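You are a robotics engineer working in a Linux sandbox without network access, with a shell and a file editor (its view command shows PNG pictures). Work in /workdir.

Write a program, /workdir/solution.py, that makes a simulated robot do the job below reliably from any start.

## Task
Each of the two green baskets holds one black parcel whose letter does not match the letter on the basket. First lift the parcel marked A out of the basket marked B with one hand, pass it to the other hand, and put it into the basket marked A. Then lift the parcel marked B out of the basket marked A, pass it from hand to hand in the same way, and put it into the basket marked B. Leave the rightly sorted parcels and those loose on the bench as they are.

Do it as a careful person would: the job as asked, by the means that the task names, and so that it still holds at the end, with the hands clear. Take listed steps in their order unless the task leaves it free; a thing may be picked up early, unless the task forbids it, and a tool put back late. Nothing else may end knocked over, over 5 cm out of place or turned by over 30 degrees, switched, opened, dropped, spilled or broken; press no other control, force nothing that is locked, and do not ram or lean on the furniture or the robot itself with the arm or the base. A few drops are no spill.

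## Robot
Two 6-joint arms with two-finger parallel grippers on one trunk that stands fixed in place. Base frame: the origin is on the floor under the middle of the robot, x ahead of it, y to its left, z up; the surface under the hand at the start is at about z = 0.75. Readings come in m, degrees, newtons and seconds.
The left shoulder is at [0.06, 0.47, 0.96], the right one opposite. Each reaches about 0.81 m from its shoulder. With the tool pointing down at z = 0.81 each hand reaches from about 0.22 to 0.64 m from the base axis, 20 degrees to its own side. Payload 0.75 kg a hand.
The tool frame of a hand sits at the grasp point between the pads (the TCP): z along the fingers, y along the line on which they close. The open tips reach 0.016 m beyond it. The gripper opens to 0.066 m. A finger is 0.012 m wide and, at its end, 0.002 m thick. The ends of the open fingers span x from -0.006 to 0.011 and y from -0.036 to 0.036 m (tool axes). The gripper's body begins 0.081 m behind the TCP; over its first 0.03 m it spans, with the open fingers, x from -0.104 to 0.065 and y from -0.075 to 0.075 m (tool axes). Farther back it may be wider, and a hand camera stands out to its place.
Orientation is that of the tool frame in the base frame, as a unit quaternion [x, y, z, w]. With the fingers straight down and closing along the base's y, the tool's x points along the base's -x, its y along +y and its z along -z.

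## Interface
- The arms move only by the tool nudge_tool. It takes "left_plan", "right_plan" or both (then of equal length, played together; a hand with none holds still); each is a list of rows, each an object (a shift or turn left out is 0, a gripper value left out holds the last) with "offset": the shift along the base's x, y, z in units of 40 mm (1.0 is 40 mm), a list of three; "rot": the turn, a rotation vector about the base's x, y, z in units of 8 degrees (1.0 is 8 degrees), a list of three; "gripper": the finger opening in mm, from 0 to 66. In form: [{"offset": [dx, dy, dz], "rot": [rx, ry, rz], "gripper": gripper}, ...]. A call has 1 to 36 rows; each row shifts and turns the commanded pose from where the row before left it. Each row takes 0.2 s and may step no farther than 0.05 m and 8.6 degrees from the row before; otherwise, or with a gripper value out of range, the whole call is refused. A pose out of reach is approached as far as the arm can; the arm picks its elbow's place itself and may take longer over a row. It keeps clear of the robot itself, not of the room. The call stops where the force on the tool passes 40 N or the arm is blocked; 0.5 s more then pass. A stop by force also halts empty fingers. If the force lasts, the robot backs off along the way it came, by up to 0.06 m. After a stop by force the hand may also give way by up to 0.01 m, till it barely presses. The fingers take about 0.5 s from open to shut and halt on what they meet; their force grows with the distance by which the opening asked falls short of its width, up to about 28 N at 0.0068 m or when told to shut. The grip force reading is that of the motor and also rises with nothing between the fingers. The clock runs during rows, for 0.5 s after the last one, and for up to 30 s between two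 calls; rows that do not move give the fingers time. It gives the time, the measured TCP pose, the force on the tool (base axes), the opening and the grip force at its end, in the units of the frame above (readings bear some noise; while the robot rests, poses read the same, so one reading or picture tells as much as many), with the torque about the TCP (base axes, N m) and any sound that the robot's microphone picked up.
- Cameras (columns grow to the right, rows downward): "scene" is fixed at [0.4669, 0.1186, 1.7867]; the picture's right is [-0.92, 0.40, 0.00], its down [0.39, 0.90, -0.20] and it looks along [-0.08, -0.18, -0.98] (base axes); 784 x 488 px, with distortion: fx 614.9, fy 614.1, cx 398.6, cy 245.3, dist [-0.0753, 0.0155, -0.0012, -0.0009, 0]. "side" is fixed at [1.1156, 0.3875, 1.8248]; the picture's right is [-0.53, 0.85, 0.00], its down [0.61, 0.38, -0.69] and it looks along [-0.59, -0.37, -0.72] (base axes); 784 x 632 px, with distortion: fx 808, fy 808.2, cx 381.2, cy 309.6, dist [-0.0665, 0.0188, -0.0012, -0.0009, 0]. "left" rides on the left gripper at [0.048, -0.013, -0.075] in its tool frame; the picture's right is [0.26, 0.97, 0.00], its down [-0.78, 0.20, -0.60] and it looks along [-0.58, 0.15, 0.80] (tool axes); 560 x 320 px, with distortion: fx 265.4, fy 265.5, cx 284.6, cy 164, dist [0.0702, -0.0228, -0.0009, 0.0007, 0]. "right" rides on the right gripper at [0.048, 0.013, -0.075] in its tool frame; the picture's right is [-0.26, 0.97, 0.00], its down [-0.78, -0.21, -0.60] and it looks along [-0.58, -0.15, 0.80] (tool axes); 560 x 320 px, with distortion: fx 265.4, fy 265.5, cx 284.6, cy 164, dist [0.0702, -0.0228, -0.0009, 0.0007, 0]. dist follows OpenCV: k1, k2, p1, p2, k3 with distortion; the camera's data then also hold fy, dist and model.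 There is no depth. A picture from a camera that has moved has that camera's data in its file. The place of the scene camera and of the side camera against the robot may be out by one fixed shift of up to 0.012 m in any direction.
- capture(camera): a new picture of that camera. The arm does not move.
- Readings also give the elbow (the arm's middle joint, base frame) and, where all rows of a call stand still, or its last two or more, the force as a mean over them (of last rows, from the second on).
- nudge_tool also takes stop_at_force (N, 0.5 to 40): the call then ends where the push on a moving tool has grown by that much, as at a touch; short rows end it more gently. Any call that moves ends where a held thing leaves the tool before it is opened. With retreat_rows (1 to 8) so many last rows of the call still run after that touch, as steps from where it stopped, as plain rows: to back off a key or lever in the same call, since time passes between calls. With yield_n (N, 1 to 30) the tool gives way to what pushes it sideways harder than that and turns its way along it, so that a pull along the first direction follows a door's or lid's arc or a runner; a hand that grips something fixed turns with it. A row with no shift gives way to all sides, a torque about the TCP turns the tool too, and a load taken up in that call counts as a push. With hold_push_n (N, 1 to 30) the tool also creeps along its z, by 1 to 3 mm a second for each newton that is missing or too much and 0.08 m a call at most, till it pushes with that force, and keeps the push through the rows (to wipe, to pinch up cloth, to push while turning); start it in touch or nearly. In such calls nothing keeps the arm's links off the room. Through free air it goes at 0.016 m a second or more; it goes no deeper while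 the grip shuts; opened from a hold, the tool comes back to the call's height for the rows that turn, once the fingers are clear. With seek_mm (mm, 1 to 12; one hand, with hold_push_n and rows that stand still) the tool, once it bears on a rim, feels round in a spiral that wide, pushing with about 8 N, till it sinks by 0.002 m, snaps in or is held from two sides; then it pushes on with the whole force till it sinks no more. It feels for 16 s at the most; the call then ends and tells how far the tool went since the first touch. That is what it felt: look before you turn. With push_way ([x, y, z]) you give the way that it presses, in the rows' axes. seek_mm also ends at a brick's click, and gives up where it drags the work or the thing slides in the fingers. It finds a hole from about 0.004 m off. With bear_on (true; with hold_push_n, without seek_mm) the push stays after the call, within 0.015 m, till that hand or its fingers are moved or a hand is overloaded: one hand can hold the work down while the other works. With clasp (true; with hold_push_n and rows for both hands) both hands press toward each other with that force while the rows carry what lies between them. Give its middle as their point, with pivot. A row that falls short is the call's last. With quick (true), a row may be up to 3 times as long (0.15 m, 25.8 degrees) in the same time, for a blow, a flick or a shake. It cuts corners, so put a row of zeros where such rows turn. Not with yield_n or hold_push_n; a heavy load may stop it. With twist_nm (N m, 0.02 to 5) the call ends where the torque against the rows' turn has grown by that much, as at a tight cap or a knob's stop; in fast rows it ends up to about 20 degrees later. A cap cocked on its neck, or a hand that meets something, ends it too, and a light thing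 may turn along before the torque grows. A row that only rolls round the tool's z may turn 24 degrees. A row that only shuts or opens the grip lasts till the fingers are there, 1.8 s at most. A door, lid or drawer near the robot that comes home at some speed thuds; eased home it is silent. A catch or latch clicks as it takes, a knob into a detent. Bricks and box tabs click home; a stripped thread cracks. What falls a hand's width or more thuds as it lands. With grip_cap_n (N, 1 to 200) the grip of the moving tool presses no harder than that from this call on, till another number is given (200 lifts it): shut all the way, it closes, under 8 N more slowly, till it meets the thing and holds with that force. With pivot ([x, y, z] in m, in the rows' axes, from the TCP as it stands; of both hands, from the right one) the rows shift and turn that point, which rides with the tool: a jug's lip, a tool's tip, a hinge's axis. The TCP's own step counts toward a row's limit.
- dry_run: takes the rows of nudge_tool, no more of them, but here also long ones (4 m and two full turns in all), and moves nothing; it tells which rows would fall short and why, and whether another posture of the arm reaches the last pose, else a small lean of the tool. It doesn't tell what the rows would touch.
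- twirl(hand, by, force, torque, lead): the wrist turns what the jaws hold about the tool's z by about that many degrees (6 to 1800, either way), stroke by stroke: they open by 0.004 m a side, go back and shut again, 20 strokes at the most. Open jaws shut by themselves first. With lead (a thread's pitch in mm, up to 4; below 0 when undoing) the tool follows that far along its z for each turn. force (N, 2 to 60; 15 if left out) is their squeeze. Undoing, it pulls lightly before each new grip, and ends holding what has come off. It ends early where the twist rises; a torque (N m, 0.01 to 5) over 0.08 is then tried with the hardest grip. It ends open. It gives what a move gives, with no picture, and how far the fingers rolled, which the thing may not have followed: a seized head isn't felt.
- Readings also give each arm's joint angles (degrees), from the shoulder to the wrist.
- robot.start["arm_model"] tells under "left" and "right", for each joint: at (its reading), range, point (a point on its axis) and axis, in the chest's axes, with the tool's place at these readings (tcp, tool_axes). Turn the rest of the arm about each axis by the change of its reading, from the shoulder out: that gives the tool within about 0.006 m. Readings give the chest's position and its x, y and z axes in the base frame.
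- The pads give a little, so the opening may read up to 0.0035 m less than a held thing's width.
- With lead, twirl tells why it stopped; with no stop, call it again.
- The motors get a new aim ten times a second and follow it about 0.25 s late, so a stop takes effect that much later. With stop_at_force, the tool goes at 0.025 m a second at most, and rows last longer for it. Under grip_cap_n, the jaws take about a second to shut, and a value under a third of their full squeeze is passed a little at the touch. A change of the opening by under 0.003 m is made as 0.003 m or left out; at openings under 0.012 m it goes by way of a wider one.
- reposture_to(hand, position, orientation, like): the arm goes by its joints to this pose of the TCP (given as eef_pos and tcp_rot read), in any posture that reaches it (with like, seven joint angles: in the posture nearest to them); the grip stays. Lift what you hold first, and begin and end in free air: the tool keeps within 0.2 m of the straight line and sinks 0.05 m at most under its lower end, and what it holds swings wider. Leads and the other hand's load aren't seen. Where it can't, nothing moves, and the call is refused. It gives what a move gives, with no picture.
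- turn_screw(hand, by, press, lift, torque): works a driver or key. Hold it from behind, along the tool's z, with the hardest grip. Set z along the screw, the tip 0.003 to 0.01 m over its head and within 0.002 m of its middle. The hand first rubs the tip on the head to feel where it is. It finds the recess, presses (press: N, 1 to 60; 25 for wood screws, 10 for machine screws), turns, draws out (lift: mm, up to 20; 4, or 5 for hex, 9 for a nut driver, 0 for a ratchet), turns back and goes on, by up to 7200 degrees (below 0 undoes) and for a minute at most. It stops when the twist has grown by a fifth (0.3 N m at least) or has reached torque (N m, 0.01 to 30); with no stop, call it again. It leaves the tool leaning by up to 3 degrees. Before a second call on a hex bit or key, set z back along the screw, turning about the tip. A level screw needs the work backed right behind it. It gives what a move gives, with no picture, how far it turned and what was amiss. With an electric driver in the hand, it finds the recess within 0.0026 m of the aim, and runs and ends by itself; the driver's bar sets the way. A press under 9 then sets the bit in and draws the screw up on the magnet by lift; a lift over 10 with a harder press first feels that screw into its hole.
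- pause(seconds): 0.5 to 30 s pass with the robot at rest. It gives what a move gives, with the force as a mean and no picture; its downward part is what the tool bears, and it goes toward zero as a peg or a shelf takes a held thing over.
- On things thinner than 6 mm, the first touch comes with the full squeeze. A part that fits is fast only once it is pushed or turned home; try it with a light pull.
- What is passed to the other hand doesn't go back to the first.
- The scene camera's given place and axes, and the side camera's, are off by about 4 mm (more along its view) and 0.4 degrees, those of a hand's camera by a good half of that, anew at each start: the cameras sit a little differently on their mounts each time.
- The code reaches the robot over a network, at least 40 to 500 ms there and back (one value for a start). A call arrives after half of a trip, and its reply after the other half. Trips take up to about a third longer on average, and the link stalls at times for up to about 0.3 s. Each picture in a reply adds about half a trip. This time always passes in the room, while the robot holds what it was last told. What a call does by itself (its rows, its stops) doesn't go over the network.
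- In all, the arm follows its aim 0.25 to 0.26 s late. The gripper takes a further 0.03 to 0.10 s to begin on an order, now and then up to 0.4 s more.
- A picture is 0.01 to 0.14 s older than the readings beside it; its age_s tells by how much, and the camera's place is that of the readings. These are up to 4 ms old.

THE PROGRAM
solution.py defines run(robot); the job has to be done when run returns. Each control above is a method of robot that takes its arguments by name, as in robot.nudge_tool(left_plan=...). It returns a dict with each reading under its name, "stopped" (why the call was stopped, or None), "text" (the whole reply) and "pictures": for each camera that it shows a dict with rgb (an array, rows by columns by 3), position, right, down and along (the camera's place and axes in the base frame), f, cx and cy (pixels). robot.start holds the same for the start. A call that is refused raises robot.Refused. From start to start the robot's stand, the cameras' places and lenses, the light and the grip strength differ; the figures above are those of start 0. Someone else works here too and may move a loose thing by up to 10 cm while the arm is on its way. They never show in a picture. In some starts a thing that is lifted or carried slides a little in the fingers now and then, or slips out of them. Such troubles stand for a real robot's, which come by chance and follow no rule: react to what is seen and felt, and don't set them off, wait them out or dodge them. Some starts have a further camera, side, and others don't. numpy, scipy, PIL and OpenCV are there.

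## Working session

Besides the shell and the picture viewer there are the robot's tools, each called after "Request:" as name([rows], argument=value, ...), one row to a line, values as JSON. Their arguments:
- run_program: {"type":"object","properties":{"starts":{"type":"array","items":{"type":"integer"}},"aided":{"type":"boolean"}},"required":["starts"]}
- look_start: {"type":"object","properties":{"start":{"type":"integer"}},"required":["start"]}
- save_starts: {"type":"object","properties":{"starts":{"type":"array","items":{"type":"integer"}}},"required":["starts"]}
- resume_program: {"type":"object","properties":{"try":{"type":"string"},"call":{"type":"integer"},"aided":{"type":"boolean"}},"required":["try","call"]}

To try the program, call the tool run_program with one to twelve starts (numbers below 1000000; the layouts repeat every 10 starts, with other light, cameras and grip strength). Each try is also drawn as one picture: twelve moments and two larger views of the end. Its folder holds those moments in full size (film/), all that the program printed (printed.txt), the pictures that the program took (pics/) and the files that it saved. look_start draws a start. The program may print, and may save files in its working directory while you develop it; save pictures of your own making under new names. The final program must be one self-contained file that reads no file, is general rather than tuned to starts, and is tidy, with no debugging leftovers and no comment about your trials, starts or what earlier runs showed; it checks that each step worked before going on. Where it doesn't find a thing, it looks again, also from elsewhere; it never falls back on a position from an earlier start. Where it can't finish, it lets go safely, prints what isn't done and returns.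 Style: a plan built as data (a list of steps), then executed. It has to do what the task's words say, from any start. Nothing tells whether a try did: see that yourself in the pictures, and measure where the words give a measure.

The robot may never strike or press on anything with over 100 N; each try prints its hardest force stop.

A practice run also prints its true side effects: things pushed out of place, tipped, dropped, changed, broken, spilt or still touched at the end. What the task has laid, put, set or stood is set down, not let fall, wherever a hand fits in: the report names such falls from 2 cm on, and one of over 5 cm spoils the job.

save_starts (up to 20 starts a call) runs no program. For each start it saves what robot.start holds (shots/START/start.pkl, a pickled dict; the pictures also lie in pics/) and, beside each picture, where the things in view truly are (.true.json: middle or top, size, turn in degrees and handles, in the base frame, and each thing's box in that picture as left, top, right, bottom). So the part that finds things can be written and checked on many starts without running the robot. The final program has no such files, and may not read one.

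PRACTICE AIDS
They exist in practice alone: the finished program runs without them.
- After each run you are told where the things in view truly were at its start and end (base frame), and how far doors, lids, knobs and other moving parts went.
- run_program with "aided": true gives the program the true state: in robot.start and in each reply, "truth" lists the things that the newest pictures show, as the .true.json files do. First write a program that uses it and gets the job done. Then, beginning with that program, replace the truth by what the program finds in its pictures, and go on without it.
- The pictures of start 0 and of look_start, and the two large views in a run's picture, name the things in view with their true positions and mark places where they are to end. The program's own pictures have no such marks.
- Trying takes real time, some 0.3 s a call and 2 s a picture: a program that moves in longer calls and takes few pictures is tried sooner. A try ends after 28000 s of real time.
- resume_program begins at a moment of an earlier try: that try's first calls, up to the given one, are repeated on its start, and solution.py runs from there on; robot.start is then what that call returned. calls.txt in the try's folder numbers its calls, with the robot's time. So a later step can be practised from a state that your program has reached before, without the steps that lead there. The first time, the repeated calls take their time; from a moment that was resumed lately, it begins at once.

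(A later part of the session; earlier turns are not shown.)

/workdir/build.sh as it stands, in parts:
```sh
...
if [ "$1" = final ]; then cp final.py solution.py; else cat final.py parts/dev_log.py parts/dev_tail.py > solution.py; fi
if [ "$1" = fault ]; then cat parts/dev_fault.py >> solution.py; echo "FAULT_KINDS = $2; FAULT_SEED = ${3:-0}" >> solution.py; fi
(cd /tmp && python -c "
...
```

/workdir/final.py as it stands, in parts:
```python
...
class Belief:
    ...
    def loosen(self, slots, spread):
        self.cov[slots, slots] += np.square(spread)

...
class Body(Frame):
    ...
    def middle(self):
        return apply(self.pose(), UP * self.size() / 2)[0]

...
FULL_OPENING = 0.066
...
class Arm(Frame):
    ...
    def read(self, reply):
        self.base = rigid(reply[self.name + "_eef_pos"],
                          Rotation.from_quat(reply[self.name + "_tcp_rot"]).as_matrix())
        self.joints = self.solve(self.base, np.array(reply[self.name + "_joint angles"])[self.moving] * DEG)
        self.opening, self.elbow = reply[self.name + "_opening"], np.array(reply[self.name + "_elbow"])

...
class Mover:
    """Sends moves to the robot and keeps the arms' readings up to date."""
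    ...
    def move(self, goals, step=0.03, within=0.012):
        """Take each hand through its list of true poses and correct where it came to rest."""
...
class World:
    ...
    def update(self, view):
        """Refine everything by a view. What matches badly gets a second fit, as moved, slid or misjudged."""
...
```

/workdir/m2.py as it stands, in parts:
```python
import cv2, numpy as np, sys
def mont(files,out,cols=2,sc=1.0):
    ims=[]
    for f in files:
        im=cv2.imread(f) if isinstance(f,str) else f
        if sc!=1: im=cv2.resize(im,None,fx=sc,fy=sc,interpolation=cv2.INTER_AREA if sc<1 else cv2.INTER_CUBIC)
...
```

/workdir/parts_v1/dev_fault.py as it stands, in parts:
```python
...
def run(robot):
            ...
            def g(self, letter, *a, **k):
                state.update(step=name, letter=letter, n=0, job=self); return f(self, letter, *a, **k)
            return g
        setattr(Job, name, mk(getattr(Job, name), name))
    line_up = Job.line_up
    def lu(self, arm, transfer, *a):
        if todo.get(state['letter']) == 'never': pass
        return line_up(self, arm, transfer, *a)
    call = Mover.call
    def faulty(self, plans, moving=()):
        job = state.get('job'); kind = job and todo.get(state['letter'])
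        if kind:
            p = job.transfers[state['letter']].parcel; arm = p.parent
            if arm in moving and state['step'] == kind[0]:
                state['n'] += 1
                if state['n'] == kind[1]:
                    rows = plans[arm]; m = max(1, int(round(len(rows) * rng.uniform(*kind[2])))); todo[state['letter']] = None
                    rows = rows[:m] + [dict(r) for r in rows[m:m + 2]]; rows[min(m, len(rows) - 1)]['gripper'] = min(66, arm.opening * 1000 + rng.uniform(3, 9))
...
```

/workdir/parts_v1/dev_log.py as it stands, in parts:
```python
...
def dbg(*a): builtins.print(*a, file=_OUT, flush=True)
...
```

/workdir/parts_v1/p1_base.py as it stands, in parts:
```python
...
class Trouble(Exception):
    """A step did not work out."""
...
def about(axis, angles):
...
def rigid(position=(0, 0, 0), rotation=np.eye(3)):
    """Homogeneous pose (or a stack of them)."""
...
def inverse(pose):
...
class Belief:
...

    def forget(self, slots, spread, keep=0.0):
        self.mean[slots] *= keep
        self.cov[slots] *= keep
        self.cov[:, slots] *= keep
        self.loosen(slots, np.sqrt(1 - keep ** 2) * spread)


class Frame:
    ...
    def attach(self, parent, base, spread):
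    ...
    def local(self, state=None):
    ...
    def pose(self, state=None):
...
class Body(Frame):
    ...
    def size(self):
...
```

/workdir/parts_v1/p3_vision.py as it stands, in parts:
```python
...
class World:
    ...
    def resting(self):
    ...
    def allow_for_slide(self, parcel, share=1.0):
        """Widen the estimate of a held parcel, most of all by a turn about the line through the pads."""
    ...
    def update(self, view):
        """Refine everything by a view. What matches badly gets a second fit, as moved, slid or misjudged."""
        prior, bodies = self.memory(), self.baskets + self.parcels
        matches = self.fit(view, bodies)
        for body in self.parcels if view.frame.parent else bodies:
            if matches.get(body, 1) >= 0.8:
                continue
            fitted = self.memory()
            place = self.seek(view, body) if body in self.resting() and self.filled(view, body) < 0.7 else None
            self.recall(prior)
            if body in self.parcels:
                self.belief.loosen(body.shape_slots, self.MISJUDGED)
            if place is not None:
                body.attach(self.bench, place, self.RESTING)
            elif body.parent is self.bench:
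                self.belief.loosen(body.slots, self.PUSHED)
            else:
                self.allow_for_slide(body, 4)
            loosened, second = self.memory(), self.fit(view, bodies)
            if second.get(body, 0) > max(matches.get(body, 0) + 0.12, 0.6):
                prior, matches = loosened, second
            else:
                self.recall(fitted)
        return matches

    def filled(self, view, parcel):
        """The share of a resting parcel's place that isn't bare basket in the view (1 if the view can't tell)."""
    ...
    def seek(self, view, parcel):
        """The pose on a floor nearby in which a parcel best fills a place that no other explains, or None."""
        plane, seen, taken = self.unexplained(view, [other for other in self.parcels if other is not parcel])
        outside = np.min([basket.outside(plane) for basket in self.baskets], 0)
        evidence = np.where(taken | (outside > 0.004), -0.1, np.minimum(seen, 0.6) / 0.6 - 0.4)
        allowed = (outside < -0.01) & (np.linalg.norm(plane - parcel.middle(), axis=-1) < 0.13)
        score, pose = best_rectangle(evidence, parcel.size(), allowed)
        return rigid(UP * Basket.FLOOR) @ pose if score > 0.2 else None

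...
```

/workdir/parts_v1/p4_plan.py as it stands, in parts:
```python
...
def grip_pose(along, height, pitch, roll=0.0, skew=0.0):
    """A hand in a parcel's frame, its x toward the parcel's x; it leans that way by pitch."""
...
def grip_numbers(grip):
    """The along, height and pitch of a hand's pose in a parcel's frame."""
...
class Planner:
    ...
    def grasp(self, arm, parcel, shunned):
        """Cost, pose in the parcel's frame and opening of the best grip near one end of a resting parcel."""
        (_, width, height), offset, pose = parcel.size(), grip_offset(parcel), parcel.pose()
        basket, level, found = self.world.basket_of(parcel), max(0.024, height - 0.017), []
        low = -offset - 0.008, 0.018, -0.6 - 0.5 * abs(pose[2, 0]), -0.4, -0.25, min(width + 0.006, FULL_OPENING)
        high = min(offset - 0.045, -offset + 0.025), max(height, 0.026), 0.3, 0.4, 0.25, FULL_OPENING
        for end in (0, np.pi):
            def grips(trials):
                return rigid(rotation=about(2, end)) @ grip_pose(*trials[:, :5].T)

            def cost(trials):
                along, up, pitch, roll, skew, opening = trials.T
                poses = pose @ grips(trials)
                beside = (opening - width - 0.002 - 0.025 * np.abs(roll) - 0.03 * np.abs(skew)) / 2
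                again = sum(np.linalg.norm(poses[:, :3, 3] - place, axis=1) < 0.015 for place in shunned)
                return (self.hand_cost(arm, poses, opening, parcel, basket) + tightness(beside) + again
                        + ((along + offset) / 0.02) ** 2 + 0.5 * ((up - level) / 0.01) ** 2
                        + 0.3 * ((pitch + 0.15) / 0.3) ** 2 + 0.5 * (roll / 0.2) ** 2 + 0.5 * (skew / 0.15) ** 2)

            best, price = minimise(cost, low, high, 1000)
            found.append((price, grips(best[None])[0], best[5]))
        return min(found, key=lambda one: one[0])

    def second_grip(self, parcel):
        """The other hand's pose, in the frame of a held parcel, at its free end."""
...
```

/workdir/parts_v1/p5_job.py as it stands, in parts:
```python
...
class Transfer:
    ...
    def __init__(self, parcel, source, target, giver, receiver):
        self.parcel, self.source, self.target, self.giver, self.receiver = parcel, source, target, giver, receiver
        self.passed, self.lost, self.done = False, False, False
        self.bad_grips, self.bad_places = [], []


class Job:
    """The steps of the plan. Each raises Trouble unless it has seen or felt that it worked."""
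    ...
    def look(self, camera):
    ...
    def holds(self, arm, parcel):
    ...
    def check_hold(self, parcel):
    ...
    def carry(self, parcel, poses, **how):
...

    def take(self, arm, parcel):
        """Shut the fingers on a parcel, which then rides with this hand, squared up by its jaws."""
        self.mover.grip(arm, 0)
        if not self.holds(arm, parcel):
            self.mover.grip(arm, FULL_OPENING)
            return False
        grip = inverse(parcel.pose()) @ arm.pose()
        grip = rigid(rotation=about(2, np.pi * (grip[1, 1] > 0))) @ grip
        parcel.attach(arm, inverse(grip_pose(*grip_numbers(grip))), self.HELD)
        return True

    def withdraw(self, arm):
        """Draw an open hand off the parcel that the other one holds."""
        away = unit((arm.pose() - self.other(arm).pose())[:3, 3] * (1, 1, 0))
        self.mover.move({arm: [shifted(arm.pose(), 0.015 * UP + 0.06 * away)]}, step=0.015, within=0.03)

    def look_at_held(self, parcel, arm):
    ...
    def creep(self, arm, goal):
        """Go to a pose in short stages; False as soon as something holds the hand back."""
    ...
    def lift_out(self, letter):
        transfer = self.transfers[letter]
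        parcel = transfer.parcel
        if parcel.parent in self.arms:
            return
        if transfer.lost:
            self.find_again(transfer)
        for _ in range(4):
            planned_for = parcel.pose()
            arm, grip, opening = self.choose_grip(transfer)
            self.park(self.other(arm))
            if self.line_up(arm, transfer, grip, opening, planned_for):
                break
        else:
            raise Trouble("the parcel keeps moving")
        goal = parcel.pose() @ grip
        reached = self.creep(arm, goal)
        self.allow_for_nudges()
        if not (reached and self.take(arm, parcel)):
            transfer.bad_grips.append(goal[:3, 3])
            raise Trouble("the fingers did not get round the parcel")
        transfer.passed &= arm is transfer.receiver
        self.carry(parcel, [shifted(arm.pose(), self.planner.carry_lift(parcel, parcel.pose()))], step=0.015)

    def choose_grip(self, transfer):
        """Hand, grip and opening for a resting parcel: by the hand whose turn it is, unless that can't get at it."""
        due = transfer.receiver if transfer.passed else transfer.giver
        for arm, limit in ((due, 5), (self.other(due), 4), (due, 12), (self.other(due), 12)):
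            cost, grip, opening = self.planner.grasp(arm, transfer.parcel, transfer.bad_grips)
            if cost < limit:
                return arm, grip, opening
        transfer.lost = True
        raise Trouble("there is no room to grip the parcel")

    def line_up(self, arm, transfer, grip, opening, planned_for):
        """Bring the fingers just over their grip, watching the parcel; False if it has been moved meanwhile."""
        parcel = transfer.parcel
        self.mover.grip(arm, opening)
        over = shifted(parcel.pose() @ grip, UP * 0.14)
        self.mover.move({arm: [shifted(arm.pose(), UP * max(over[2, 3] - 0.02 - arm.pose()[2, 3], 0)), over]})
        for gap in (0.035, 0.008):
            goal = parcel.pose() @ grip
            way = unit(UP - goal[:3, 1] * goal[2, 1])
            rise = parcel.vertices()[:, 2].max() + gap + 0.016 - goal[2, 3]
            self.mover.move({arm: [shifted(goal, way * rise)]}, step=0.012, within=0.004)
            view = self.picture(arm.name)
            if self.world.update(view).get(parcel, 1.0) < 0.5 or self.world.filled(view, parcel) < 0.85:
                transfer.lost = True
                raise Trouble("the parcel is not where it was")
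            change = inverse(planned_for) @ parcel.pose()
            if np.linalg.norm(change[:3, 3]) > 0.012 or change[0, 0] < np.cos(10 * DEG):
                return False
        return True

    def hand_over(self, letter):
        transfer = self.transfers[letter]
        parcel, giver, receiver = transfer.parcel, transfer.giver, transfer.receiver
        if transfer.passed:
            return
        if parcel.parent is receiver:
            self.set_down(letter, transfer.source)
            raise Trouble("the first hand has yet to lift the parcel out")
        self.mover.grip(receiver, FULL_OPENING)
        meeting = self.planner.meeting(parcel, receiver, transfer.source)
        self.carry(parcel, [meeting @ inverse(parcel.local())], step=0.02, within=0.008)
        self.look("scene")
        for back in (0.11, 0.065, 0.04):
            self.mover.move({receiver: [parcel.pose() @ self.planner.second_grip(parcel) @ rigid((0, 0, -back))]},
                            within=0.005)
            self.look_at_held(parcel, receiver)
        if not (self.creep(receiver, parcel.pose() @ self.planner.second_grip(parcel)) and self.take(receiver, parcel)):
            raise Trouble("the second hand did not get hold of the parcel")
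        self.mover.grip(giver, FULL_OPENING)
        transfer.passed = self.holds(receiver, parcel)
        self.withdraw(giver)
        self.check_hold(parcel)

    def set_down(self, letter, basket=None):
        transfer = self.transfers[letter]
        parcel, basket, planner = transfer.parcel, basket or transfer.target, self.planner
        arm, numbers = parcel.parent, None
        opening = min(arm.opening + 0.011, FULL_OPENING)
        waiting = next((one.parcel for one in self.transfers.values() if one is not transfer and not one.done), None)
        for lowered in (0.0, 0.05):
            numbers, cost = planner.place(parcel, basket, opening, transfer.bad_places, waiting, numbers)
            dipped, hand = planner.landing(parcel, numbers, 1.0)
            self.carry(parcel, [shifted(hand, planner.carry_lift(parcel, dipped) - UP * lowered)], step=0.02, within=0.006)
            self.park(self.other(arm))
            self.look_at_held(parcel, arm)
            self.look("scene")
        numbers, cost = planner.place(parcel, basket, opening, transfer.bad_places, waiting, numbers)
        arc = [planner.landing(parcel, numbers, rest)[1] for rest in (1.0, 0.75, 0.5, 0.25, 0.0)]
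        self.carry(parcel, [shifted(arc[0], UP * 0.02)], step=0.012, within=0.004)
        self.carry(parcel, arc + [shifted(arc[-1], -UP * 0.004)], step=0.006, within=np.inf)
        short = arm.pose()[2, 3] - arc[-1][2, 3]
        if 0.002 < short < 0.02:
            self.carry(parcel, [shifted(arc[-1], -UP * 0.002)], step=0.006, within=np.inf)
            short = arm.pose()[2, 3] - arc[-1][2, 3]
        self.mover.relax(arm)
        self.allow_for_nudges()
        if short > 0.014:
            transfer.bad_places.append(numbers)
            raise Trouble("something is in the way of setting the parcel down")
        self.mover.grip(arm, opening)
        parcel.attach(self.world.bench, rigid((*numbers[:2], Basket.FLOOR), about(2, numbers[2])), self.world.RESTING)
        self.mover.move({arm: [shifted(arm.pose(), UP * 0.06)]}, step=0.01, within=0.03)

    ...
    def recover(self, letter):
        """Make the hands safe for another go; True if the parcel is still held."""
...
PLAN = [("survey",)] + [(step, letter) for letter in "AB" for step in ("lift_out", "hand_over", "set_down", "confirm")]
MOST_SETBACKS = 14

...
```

```bash
cd /workdir && sed -n '/== lift_out call 38/,/== lift_out call 84/p' runs/016_start112/out.txt | grep -v likel | cut -c1-210; python m2.py view/a.png 3 1 runs/016_start112/o05[0-9]* runs/016_start112/o0[67]* runs/016_start115/o05[04]*
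```

```text
== lift_out call 38 t=61
== find_again call 38 t=61
    filled p72 0.99
  look 39 scene err[ 1  1 13][-0.3 -0.  -0.3] K0:1.00 K1:1.00 p136:0.95 p112:0.97 p108:1.00 p72:0.73  | p108 d[-2 -7  1] yaw1 tilt0/0 sz[106  48  40]
  look 40 side err[3 2 5][-0.2 -0.3 -0.1] K0:0.90 K1:1.00 p136:0.98 p112:1.00 p108:1.00 p72:0.98  | p108 d[-1 -7  1] yaw1 tilt0/0 sz[106  48  40]
  look 42 right err[ 1 -1 -2][-0.1 -3.1 -0.1] K0:0.88 p136:0.97 
  look 44 right err[ 4 -1 -4][ 1.9 -0.6  0.5] K0:0.69 p136:0.94 
  look 46 right err[ 3  2 -4][-1.1  1.6  0.4] K0:1.00 K1:0.80 p136:0.95 p112:0.96 p108:1.00  | p108 d[-1 -6  0] yaw1 tilt0/0 sz[106  48  40]
  retrieve p112 -> True at [ 371 -127  774] x [-0.02  1.   -0.  ] z [0.08 0.   1.  ] size [106  42  42] [(array([ 372, -124,  770]), -90.0, 0), (array([420, 110, 775]), -90.0, 0)]
    filled p72 0.80
  look 48 right err[ 5  2 -4][ 0.2  1.4 -0.3] p136:0.97 p112:1.00 p108:1.00 p72:0.69 p112:0.98  | p108 d[-1 -6  0] yaw0 tilt0/0 sz[106  48  40] | p112 d[-1  1  0] yaw1 tilt4/0 sz[106  47  36]
  look 50 right err[ 1  2 -3][ 1.9 -3.1  0.3] K0:0.82 p136:0.98 p112:0.98  | p112 d[-2 -1  3] yaw1 tilt5/0 sz[105  46  38]
  grasp right cost 0.27 tcp [ 371 -157  782] rel [-33   0  26] z [ 0.12 -0.   -0.99] open 66
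    mv 53 right to [ 374 -158  844] err [-2 -2 -1] F [1. 1. 5.]
    filled p112 1.00
  look 54 right err[2 0 0][ 1.5 -0.5  0.1] p112:0.95  | p112 d[-11  21   2] yaw1 tilt5/0 sz[107  44  38]
    filled p112 1.00
  grasp right cost 0.22 tcp [ 381 -183  781] rel [-33   0  26] z [ 0.11 -0.01 -0.99] open 66
    mv 57 right to [ 384 -185  846] err [-2 -3 -1] F [2. 1. 5.]
    filled p112 1.00
  look 58 right err[ 0 -5 -5][ 2.3 -2.7 -0.8] p112:0.70 K0:0.83  | p112 d[-14  37   2] yaw1 tilt5/0 sz[107  45  39]
    filled p112 1.00
    mv 59 right to [ 393 -188  814] err [ 0 -1 -1] F [1. 3. 5.]
    filled p112 1.00
  look 60 right err[ 0 -6 -5][ 1.7 -2.5 -1. ] p112:0.75  | p112 d[-12  35   1] yaw1 tilt4/0 sz[107  46  38]
    filled p112 1.00
    mv 61 right to [ 393 -189  800] err [0 0 1] F [1. 3. 4.]
    mv 62 right to [ 394 -189  788] err [0 0 0] F [2. 1. 5.]
    mv 63 right to [ 394 -190  775] err [0 0 0] F [1. 2. 5.]
  grip right 0 -> 45.6
== hand_over call 65 t=102
  meeting [ 347 -103  893] x [-0.01  1.    0.  ]
    filled p72 0.99
  look 68 scene err[ 3  1 12][-0.4 -0.  -0.1] K0:1.00 K1:1.00 p136:0.94 p112:1.00 p108:1.00 p72:0.73 p112:0.18  | p108 d[-1 -5  0] yaw0 tilt0/0 sz[106  48  40] | p112 d[-3 38 -1] yaw-1 tilt1/4 sz[108  45  38]
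  look 71 left err[3 3 7][1.1 4.3 0.5] K0:0.57 p136:0.85 p112:0.00  | p112 d[-4 38 -1] yaw-1 tilt1/4 sz[108  45  37]
  look 73 left err[5 2 9][1.6 3.4 1.7] K0:0.83 p136:0.86 p112:1.00  | p112 d[-3 33 13] yaw-1 tilt21/4 sz[106  39  38]
  look 75 left err[ 8  2 10][0.4 3.1 2. ] K0:0.92 p136:0.98 p112:1.00  | p112 d[-3 23 11] yaw-2 tilt14/4 sz[100  41  39]
    mv 76 left to [347 -65 972] err [ 1 -1  0] F [-14.  18.  -4.]
    mv 77 left to [348 -76 960] err [ 0  0 -1] F [-12.  19.  -3.]
    mv 78 left to [348 -88 949] err [1 0 2] F [-13.  24.  -2.]
  grip left 0 -> 41.8
   !! stopped in row 1 (left hand): the held thing left the tool; the commanded pose is now the measured one []
  TROUBLE hand_over the parcel has left the fingers
== recover call 81 t=120
== lift_out call 84 t=127
```

View /workdir/view/a.png

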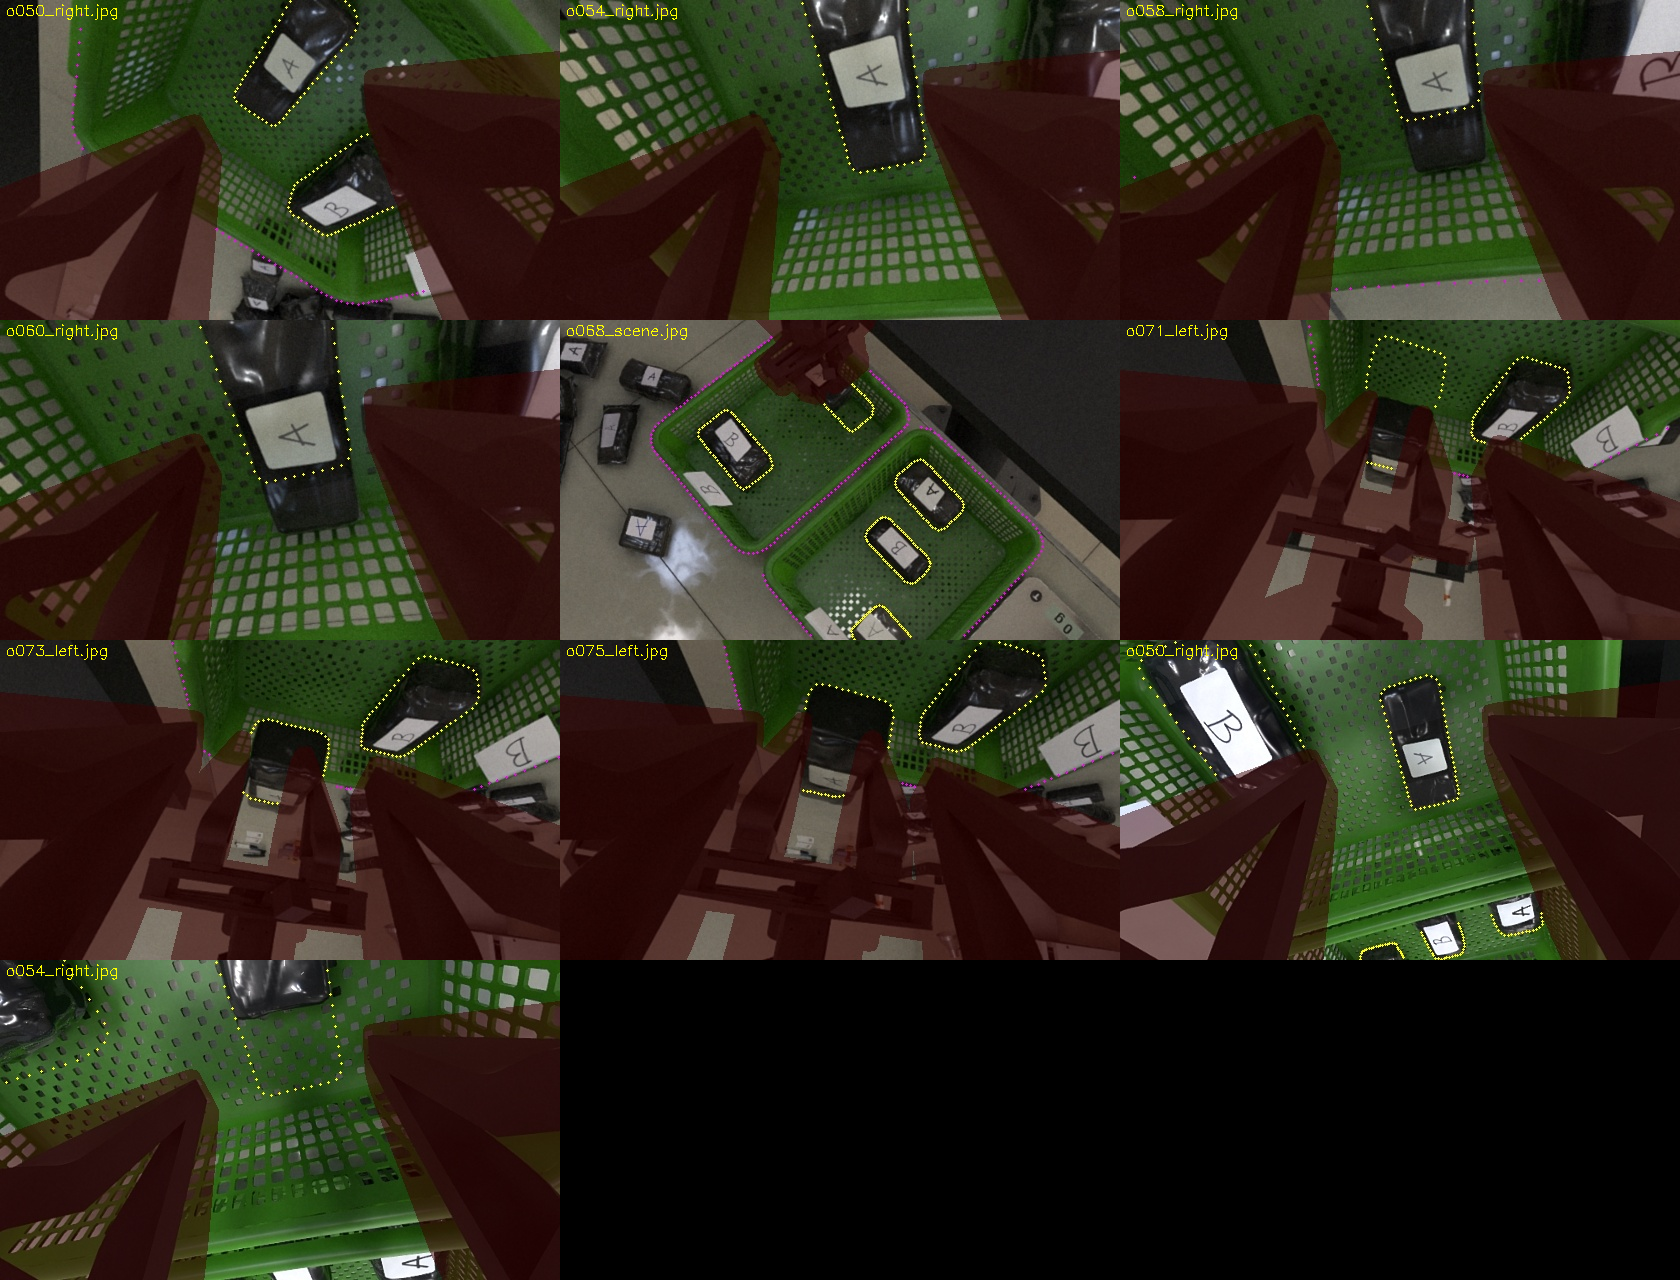

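```bash
cd /workdir && cat > t_stat.py <<'EOF'
import re,glob,sys
lu=[];ho=[];op=[]
for f in sorted(glob.glob('runs/01[0-9]*/out.txt')+glob.glob('runs/02*/out.txt')):
    step=None; lines=open(f).read().split('\n'); after=False; g=None; looks=[]; cur=[]
    for l in lines:
        if l.startswith('=='): step=l.split()[1]; after=False; looks=[]
        if l.startswith('  grasp'): after=True; cur=[]
        if l.startswith('  look'):
            parts=l.split('|'); ms=dict(re.findall(r'(p\d+):([\d.]+)',parts[0]))
            if after: cur.append(l)
            if step=='hand_over': looks.append(l)
        m=re.match(r'  grip (\w+) 0 -> ([\d.]+)',l)
        if m:
            def last(l):
                k=re.findall(r'\| (p\d+) d(\[.*?\])',l); 
                return [(float(dict(re.findall(r'(p\d+):([\d.]+)',l.split('|')[0]))[a]),d) for a,d in k]
            if step=='hand_over': op.append((round(float(m[2])-g,1),f[5:17])); ho.append((f[5:17],[min([x[0] for x in last(l)],default=None) for l in looks]))
            else: g=float(m[2]); lu.append((f[5:17],[min([x[0] for x in last(l)],default=None) for l in cur[-2:]]))
print(sorted(op)[:8],sorted(op)[-5:],len(op))
print('line_up',len(lu),[x for x in lu if any(v is None or v<0.9 for v in x[1])])
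print('hand',len(ho),[x for x in ho if any(v is None or v<0.8 for v in x[1][1:])])
print('scene',sorted(x[1][0] or 0 for x in ho)[:20])
EOF
python t_stat.py
```

```text
[(-3.8, '016_start112'), (-2.2, '014_start105'), (-1.3, '016_start112'), (-0.8, '013_start100'), (-0.8, '015_start105'), (-0.8, '016_start111'), (-0.7, '010_start0/o'), (-0.7, '011_start5/o')] [(0.5, '015_start105'), (0.6, '014_start109'), (0.7, '015_start105'), (0.7, '015_start106'), (0.7, '015_start108')] 83
line_up 125 [('010_start0/o', [0.82, 1.0]), ('010_start0/o', [0.73, 0.8]), ('010_start1/o', [0.69, 0.83]), ('014_start105', [0.92, 0.89]), ('014_start106', [0.88, 1.0]), ('014_start109', [0.97, 0.89]), ('015_start106', [0.67, 0.63]), ('015_start106', [0.89, 1.0]), ('015_start108', [None, 0.94]), ('016_start111', [0.88, 0.97]), ('016_start111', [0.8, 1.0]), ('016_start112', [0.7, 0.75])]
hand 83 [('010_start0/o', [0.51, 0.64, 0.97, 0.82, 0.8]), ('010_start0/o', [1.0, 1.0, 0.83, 0.92, 0.71]), ('011_start2/o', [None, 1.0, 0.87, 0.74, 0.74]), ('011_start3/o', [None, None, 0.72, 0.71, 0.94]), ('011_start5/o', [None, 1.0, 0.82, 0.76, 0.75]), ('011_start6/o', [1.0, 1.0, 0.85, 0.78, 0.77]), ('011_start6/o', [0.81, 0.98, 0.86, 0.85, 0.78]), ('012_start13/', [None, None, 0.95, 1.0, 1.0]), ('012_start7/o', [None, 0.97, 1.0, 0.56, 1.0]), ('013_start104', [1.0, 1.0, 0.76, 1.0, 1.0]), ('016_start111', [None, 0.96, 0.77, 0.88]), ('016_start112', [0.18, 0.0, 1.0, 1.0])]
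scene [0, 0, 0, 0, 0, 0, 0, 0, 0, 0, 0, 0, 0, 0, 0, 0, 0, 0.18, 0.51, 0.75]
```

```bash
cd /workdir && python - <<'EOF'
s=open('parts/p3_vision.py').read()
s=s.replace('''            place = self.seek(view, body) if body in self.resting() and self.filled(view, body) < 0.7 else None
''','''            place = self.seek(view, body) if body in self.resting() else None
''')
s=s.replace('''        allowed = (outside < -0.01) & (np.linalg.norm(plane - parcel.middle(), axis=-1) < 0.13)
''','''        reach = 0.13 if self.filled(view, parcel) < 0.7 else 0.06
        allowed = (outside < -0.01) & (np.linalg.norm(plane - parcel.middle(), axis=-1) < reach)
''')
s=s.replace('''                self.allow_for_slide(body, 4)
''','''                self.allow_for_slide(body, 4)
                self.belief.loosen(body.slots[0], 0.016)
''')
open('parts/p3_vision.py','w').write(s)
EOF
(SUB='self.seek(view, body) if body in self.resting()=>self.seek(view, body) if body in self.resting() and self.filled(view, body) < 0.7' timeout 500 python t_seq.py -v runs/016_start112 > /tmp/a.txt 2>&1 &); timeout 500 python t_seq.py -v runs/016_start112 > /tmp/b.txt 2>&1; sleep 3; for f in a b; do grep -E "^   (5[0-9]|6[0-9]|7[0-9]) " /tmp/$f.txt | cut -c1-170; tail -3 /tmp/$f.txt | cut -c1-300; done
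```

```text
   50 right  
   54 right 107:0.91 
   58 right 107:0.69 338:0.76 
   60 right 109:1.00 
   68 scene 338:1.00 338:1.00 122:0.94 109:1.00 106:1.00 75:0.73 107:1.00  | held d[-3 -2  6] tilt7/4 sz[107  40  49]
   71 left 339:0.48 123:0.87 
   73 left 339:0.80 123:0.92 107:1.00  | held d[-1  1 13] tilt2/4 sz[107  44  46]
   75 left 339:0.92 123:0.97 107:1.00  | held d[-1  1 13] tilt1/4 sz[107  44  46]
    end sizes [115  43  37] [109  59  36] [107  49  39] tilt errs [3, -2, -3, -8, -8, -6, -6, 0, 1, 1, 1, 2, 2, 1, 0, -2, -2, -2, 5, 2, 1, 0] low [(15, 105, 0.67), (58, 107, 0.69), (110, 103, 0.35), (190, 100, 0.18), (343, 105, 0.0)]
match 0.933 mean d,dW,dH [-2 -3  3 -3  1] sd [4 4 3 2 4]
tilt rms 3.54 max 8 held rms [4 4 6]
   50 right  
   54 right 105:0.85 
   58 right 105:0.81 338:1.00 
   60 right 106:0.98 
   68 scene 338:1.00 338:1.00 122:0.94 109:1.00 106:1.00 76:0.74 105:1.00  | held d[-3 -3 -1] tilt4/4 sz[105  46  36]
   71 left 338:0.57 122:0.83 
   73 left 339:0.70 122:0.91 106:1.00  | held d[-2 -1  1] tilt7/4 sz[106  47  34]
   75 left 339:0.74 123:0.97 106:1.00  | held d[-2 -1  1] tilt6/4 sz[106  47  35]
    end sizes [106  44  35] [106  49  36] tilt errs [0, 3, 2, -8, -7, -5, -5, 0, 1, 1, 1, 2, 2, 0, -1, -2, -2, -2, 2, 0, -1, -2] low [(15, 105, 0.67), (190, 104, 0.18), (194, 75, 0.68), (219, 75, 0.68), (249, 75, 0.32)]
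match 0.934 mean d,dW,dH [-2 -3  3 -3  0] sd [4 5 2 2 3]
tilt rms 3.08 max 8 held rms [4 3 4]
```

```bash
cd /workdir && python - <<'EOF'
s=open('parts/p1_base.py').read()
s=s.replace('''    def forget(self, slots, spread, keep=0.0):''','''    def observe(self, slot, surprise, noise):
        """Take in a direct measurement that differs by surprise from the estimate."""
        gain = self.cov[slot] / (self.cov[slot, slot] + noise ** 2)
        self.mean, self.cov = self.mean + gain * surprise, self.cov - np.outer(gain, self.cov[slot])

    def forget(self, slots, spread, keep=0.0):''')
open('parts/p1_base.py','w').write(s)

s=open('parts/p4_plan.py').read()
s=s.replace("high = min(offset - 0.045, -offset + 0.025), max(height, 0.026), 0.3, 0.4, 0.25, FULL_OPENING",
            "high = min(offset - 0.045, -offset + 0.025), max(height - 0.005, 0.026), 0.3, 0.4, 0.25, FULL_OPENING")
open('parts/p4_plan.py','w').write(s)

s=open('parts/p5_job.py').read()
s=s.replace('''        self.bad_grips, self.bad_places = [], []
''','''        self.bad_grips, self.bad_places, self.doubts = [], [], 0
''')
old=s[s.index("    def take(self, arm, parcel):"):s.index("    def withdraw(")]
s=s.replace(old,'''    def take(self, arm, parcel):
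        """Shut the fingers on a parcel, which then rides with this hand, squared up by its jaws.

        A second hand has hold of it only if its fingers stop about as far apart as those of the first.
        """
        self.mover.grip(arm, 0)
        if not self.holds(arm, parcel) or (parcel.parent in self.arms and arm.opening < parcel.parent.opening - 0.0028):
            self.mover.grip(arm, FULL_OPENING)
            return False
        self.world.belief.observe(parcel.shape_slots[1], arm.opening - parcel.size()[1], 0.0015)
        grip = inverse(parcel.pose()) @ arm.pose()
        grip = rigid(rotation=about(2, np.pi * (grip[1, 1] > 0))) @ grip
        parcel.attach(arm, inverse(grip_pose(*grip_numbers(grip))), self.HELD)
        return True

''')
old=s[s.index("    def choose_grip(self, transfer):"):s.index("    def line_up(")]
s=s.replace(old,'''    def choose_grip(self, transfer):
        """Hand, grip and opening for a resting parcel: by the hand whose turn it is, unless that gets at it badly."""
        due = transfer.receiver if transfer.passed else transfer.giver
        options = {arm: self.planner.grasp(arm, transfer.parcel, transfer.bad_grips) for arm in self.arms}
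        arm = min(self.arms, key=lambda one: options[one][0] + 2.5 * (one is not due))
        cost, grip, opening = options[arm]
        if cost > 12:
            transfer.lost = True
            raise Trouble("there is no room to grip the parcel")
        return arm, grip, opening

''')
s=s.replace('''            if self.world.update(view).get(parcel, 1.0) < 0.5 or self.world.filled(view, parcel) < 0.85:
                transfer.lost = True
''','''            match = self.world.update(view).get(parcel, 1.0)
            if match < 0.78 - 0.14 * min(transfer.doubts, 2) or self.world.filled(view, parcel) < 0.85:
                transfer.lost, transfer.doubts = True, transfer.doubts + 1
''')
s=s.replace('''        transfer.passed &= arm is transfer.receiver
''','''        transfer.passed, transfer.doubts = transfer.passed and arm is transfer.receiver, 0
''')
old=s[s.index("    def hand_over(self, letter):"):s.index("    def set_down(")]
s=s.replace(old,'''    def hand_over(self, letter):
        transfer = self.transfers[letter]
        parcel, giver, receiver = transfer.parcel, transfer.giver, transfer.receiver
        if transfer.passed:
            return
        if parcel.parent is not giver or not self.join_hands(transfer):
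            if self.recover(letter):
                self.set_down(letter, transfer.source)
            raise Trouble("the parcel can't be passed as it is held and has to be taken anew")
        self.mover.grip(giver, FULL_OPENING)
        transfer.passed = self.holds(receiver, parcel)
        self.withdraw(giver)
        self.check_hold(parcel)

    def join_hands(self, transfer):
        """Hold the parcel out and bring the second hand onto its free end; True if that hand has hold of it."""
        parcel, receiver, planner = transfer.parcel, transfer.receiver, self.planner
        self.mover.grip(receiver, FULL_OPENING)
        meeting = planner.meeting(parcel, receiver, transfer.source)
        self.carry(parcel, [meeting @ inverse(parcel.local())], step=0.02, within=0.008)
        self.look("scene")
        for back in (0.11, 0.065, 0.04):
            self.mover.move({receiver: [parcel.pose() @ planner.second_grip(parcel) @ rigid((0, 0, -back))]}, within=0.005)
            self.look_at_held(parcel, receiver)
        grip = planner.second_grip(parcel)
        room = grip[0, 3] - inverse(parcel.local())[0, 3] > 0.036
        return room and self.creep(receiver, parcel.pose() @ grip) and self.take(receiver, parcel)

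''')
s=s.replace("MOST_SETBACKS = 14","MOST_SETBACKS = 25")
open('parts/p5_job.py','w').write(s)

# dev faults: also a slide of the held parcel's estimate is not needed; a forced refusal of the second grip is
s=open('parts/dev_fault.py').read()
s=s.replace('''    call = Mover.call
''','''    take = Job.take
    def tk(self, arm, parcel):
        if todo.get(state['letter']) == ('refuse',) and parcel.parent in self.arms:
            todo[state['letter']] = None; self.mover.grip(arm, 0); self.mover.grip(arm, FULL_OPENING); dbg('  INJECT refusal'); return False
        return take(self, arm, parcel)
    Job.take = tk
    call = Mover.call
''')
open('parts/dev_fault.py','w').write(s)
EOF
./build.sh fault "[('refuse',)]" 1
```

```text
363 hand points
1505 final.py
```

Request:
run_program(starts=[112,118,119], aided=true)

```text
start 112: the program ran to its end; ended at 326 s after 197 calls; force stops 0; side effects: none; picture: runs/017_start112/film.png
truly, at the start (base frame, m): 11 by 5 by 3 cm boxed parcel middle [0.37, -0.13, 0.77], turned -90.0 degrees; basket middle [0.43, 0.13, 0.799], turned -90.0 degrees; 11 by 5 by 4 cm bundled parcel middle [0.42, 0.11, 0.775], turned -90.0 degrees; basket middle [0.43, -0.151, 0.8], turned -90.0 degrees; 11 by 7 by 5 cm bundled parcel middle [0.321, 0.081, 0.778], turned -91.0 degrees; parcel scale tare button middle [0.314, 0.305, 0.769], slid to -0.0 (shut 0.0, open 0.002); 13 by 7 by 5 cm bundled parcel middle [0.5, -0.192, 0.778], turned -92.0 degrees; 8 by 6 by 3 cm boxed parcel middle [0.525, 0.185, 0.767], turned -90.0 degrees; parcel scale middle [0.4, 0.36, 0.759], turned -90.0 degrees; 13 by 6 by 4 cm bundled parcel middle [0.526, -0.391, 0.772], turned -62.0 degrees
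truly, at the end (base frame, m): 11 by 5 by 3 cm boxed parcel middle [0.373, 0.203, 0.77], turned 2.0 degrees; basket middle [0.43, 0.13, 0.799], turned -90.0 degrees; 11 by 5 by 4 cm bundled parcel middle [0.378, -0.113, 0.775], turned 165.0 degrees; basket middle [0.43, -0.151, 0.8], turned -90.0 degrees; parcel scale middle [0.4, 0.36, 0.759], turned -90.0 degrees; unsealed soft mailer middle [0.37, 0.618, 0.765], turned -90.0 degrees; parcel scale tare button middle [0.314, 0.305, 0.769], slid to -0.0 (shut 0.0, open 0.002); 13 by 6 by 4 cm bundled parcel middle [0.526, -0.391, 0.772], turned -62.0 degrees; label printer print key middle [0.602, 0.6, 0.833], slid to -0.0 (shut 0.0, open 0.002); 10 by 8 by 4 cm soft parcel middle [0.6, -0.543, 0.768], turned -55.0 degrees; label printer power key middle [0.602, 0.68, 0.833], slid to -0.0 (shut 0.0, open 0.002); 11 by 7 by 3 cm soft parcel middle [0.632, -0.364, 0.763], turned -133.0 degrees; 13 by 7 by 5 cm bundled parcel middle [0.5, -0.192, 0.778], turned -92.0 degrees; 9 by 7 by 4 cm soft parcel middle [0.681, -0.48, 0.783], turned -23.0 degrees; 9 by 9 by 4 cm bundled parcel middle [0.648, -0.625, 0.776], turned -13.0 degrees; 8 by 6 by 3 cm boxed parcel middle [0.525, 0.185, 0.767], turned -90.0 degrees
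truly, parts that move: parcel scale tare button slides from 0 (shut) to 2 (open) mm: -0 at the start, -0 to -0 on the way, -0 at the end; label printer print key slides from 0 (shut) to 2 (open) mm: -0 at the start, -0 to -0 on the way, -0 at the end; label printer power key slides from 0 (shut) to 2 (open) mm: -0 at the start, -0 to -0 on the way, -0 at the end
hand_over A: the parcel can't be passed as it is held and has to be taken anew
hand_over B: the parcel can't be passed as it is held and has to be taken anew
Both parcels lie in their baskets.

start 118: the program ran to its end; ended at 314 s after 204 calls; force stops 0; side effects: none; picture: runs/017_start118/film.png
truly, at the start (base frame, m): 11 by 5 by 3 cm boxed parcel middle [0.37, -0.13, 0.77], turned -90.0 degrees; basket middle [0.43, 0.13, 0.799], turned -90.0 degrees; 11 by 5 by 4 cm bundled parcel middle [0.42, 0.11, 0.775], turned -90.0 degrees; basket middle [0.43, -0.151, 0.8], turned -90.0 degrees; 11 by 7 by 5 cm bundled parcel middle [0.321, 0.081, 0.778], turned -91.0 degrees; 13 by 7 by 5 cm bundled parcel middle [0.5, -0.192, 0.778], turned -92.0 degrees; parcel scale tare button middle [0.314, 0.305, 0.769], slid to -0.0 (shut 0.0, open 0.002); 8 by 6 by 3 cm boxed parcel middle [0.525, 0.185, 0.767], turned -90.0 degrees; parcel scale middle [0.4, 0.36, 0.759], turned -90.0 degrees; 13 by 6 by 4 cm bundled parcel middle [0.526, -0.391, 0.772], turned -62.0 degrees
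truly, at the end (base frame, m): 11 by 5 by 3 cm boxed parcel middle [0.515, 0.103, 0.77], turned 180.0 degrees; basket middle [0.436, 0.13, 0.799], turned -90.0 degrees; 11 by 5 by 4 cm bundled parcel middle [0.383, -0.12, 0.775], turned -16.0 degrees; basket middle [0.43, -0.151, 0.8], turned -90.0 degrees; parcel scale middle [0.4, 0.36, 0.759], turned -90.0 degrees; parcel scale tare button middle [0.314, 0.305, 0.769], slid to -0.0 (shut 0.0, open 0.002); 13 by 6 by 4 cm bundled parcel middle [0.526, -0.391, 0.772], turned -62.0 degrees; 10 by 8 by 4 cm soft parcel middle [0.6, -0.543, 0.768], turned -55.0 degrees; 11 by 7 by 3 cm soft parcel middle [0.632, -0.364, 0.763], turned -133.0 degrees; 13 by 7 by 5 cm bundled parcel middle [0.5, -0.192, 0.778], turned -92.0 degrees; 9 by 7 by 4 cm soft parcel middle [0.681, -0.48, 0.783], turned -23.0 degrees; 8 by 6 by 3 cm boxed parcel middle [0.531, 0.185, 0.767], turned -90.0 degrees; 9 by 9 by 4 cm bundled parcel middle [0.648, -0.625, 0.776], turned -13.0 degrees; 15 by 10 by 3 cm soft parcel middle [0.698, -0.554, 0.765], turned -80.0 degrees
truly, parts that move: parcel scale tare button slides from 0 (shut) to 2 (open) mm: -0 at the start, -0 to -0 on the way, -0 at the end; label printer print key slides from 0 (shut) to 2 (open) mm: -0 at the start, -0 to -0 on the way, -0 at the end; label printer power key slides from 0 (shut) to 2 (open) mm: -0 at the start, -0 to -0 on the way, -0 at the end; label printer lid turns from 0 (shut) to 105 (open) degrees: -0 at the start, -0 to -0 on the way, -0 at the end
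hand_over A: the parcel can't be passed as it is held and has to be taken anew
hand_over B: the parcel can't be passed as it is held and has to be taken anew
Both parcels lie in their baskets.

start 119: the program ran to its end; ended at 284 s after 199 calls; force stops 0; side effects: none; picture: runs/017_start119/film.png
truly, at the start (base frame, m): 11 by 5 by 3 cm boxed parcel middle [0.42, -0.13, 0.77], turned -90.0 degrees; basket middle [0.48, 0.13, 0.799], turned -90.0 degrees; 11 by 5 by 4 cm bundled parcel middle [0.47, 0.11, 0.775], turned -90.0 degrees; basket middle [0.48, -0.151, 0.8], turned -90.0 degrees; 11 by 7 by 5 cm bundled parcel middle [0.371, 0.081, 0.778], turned -91.0 degrees; parcel scale tare button middle [0.364, 0.305, 0.769], slid to -0.0 (shut 0.0, open 0.002); 13 by 7 by 5 cm bundled parcel middle [0.55, -0.192, 0.778], turned -92.0 degrees
truly, at the end (base frame, m): 11 by 5 by 3 cm boxed parcel middle [0.566, 0.083, 0.77], turned -94.0 degrees; basket middle [0.48, 0.13, 0.799], turned -90.0 degrees; 11 by 5 by 4 cm bundled parcel middle [0.419, -0.154, 0.775], turned -7.0 degrees; basket middle [0.48, -0.151, 0.8], turned -90.0 degrees; parcel scale middle [0.45, 0.36, 0.759], turned -90.0 degrees; unsealed soft mailer middle [0.42, 0.618, 0.765], turned -90.0 degrees; parcel scale tare button middle [0.364, 0.305, 0.769], slid to -0.0 (shut 0.0, open 0.002); 13 by 6 by 4 cm bundled parcel middle [0.576, -0.391, 0.772], turned -62.0 degrees; 10 by 8 by 4 cm soft parcel middle [0.65, -0.543, 0.768], turned -55.0 degrees; 13 by 7 by 5 cm bundled parcel middle [0.55, -0.192, 0.778], turned -92.0 degrees; 11 by 7 by 3 cm soft parcel middle [0.682, -0.364, 0.763], turned -133.0 degrees; 8 by 6 by 3 cm boxed parcel middle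 [0.575, 0.185, 0.767], turned -90.0 degrees
truly, parts that move: parcel scale tare button slides from 0 (shut) to 2 (open) mm: -0 at the start, -0 to -0 on the way, -0 at the end; label printer print key slides from 0 (shut) to 2 (open) mm: -0 at the start, -0 to -0 on the way, -0 at the end
hand_over A: the parcel can't be passed as it is held and has to be taken anew
hand_over B: the parcel can't be passed as it is held and has to be taken anew
Both parcels lie in their baskets.
```

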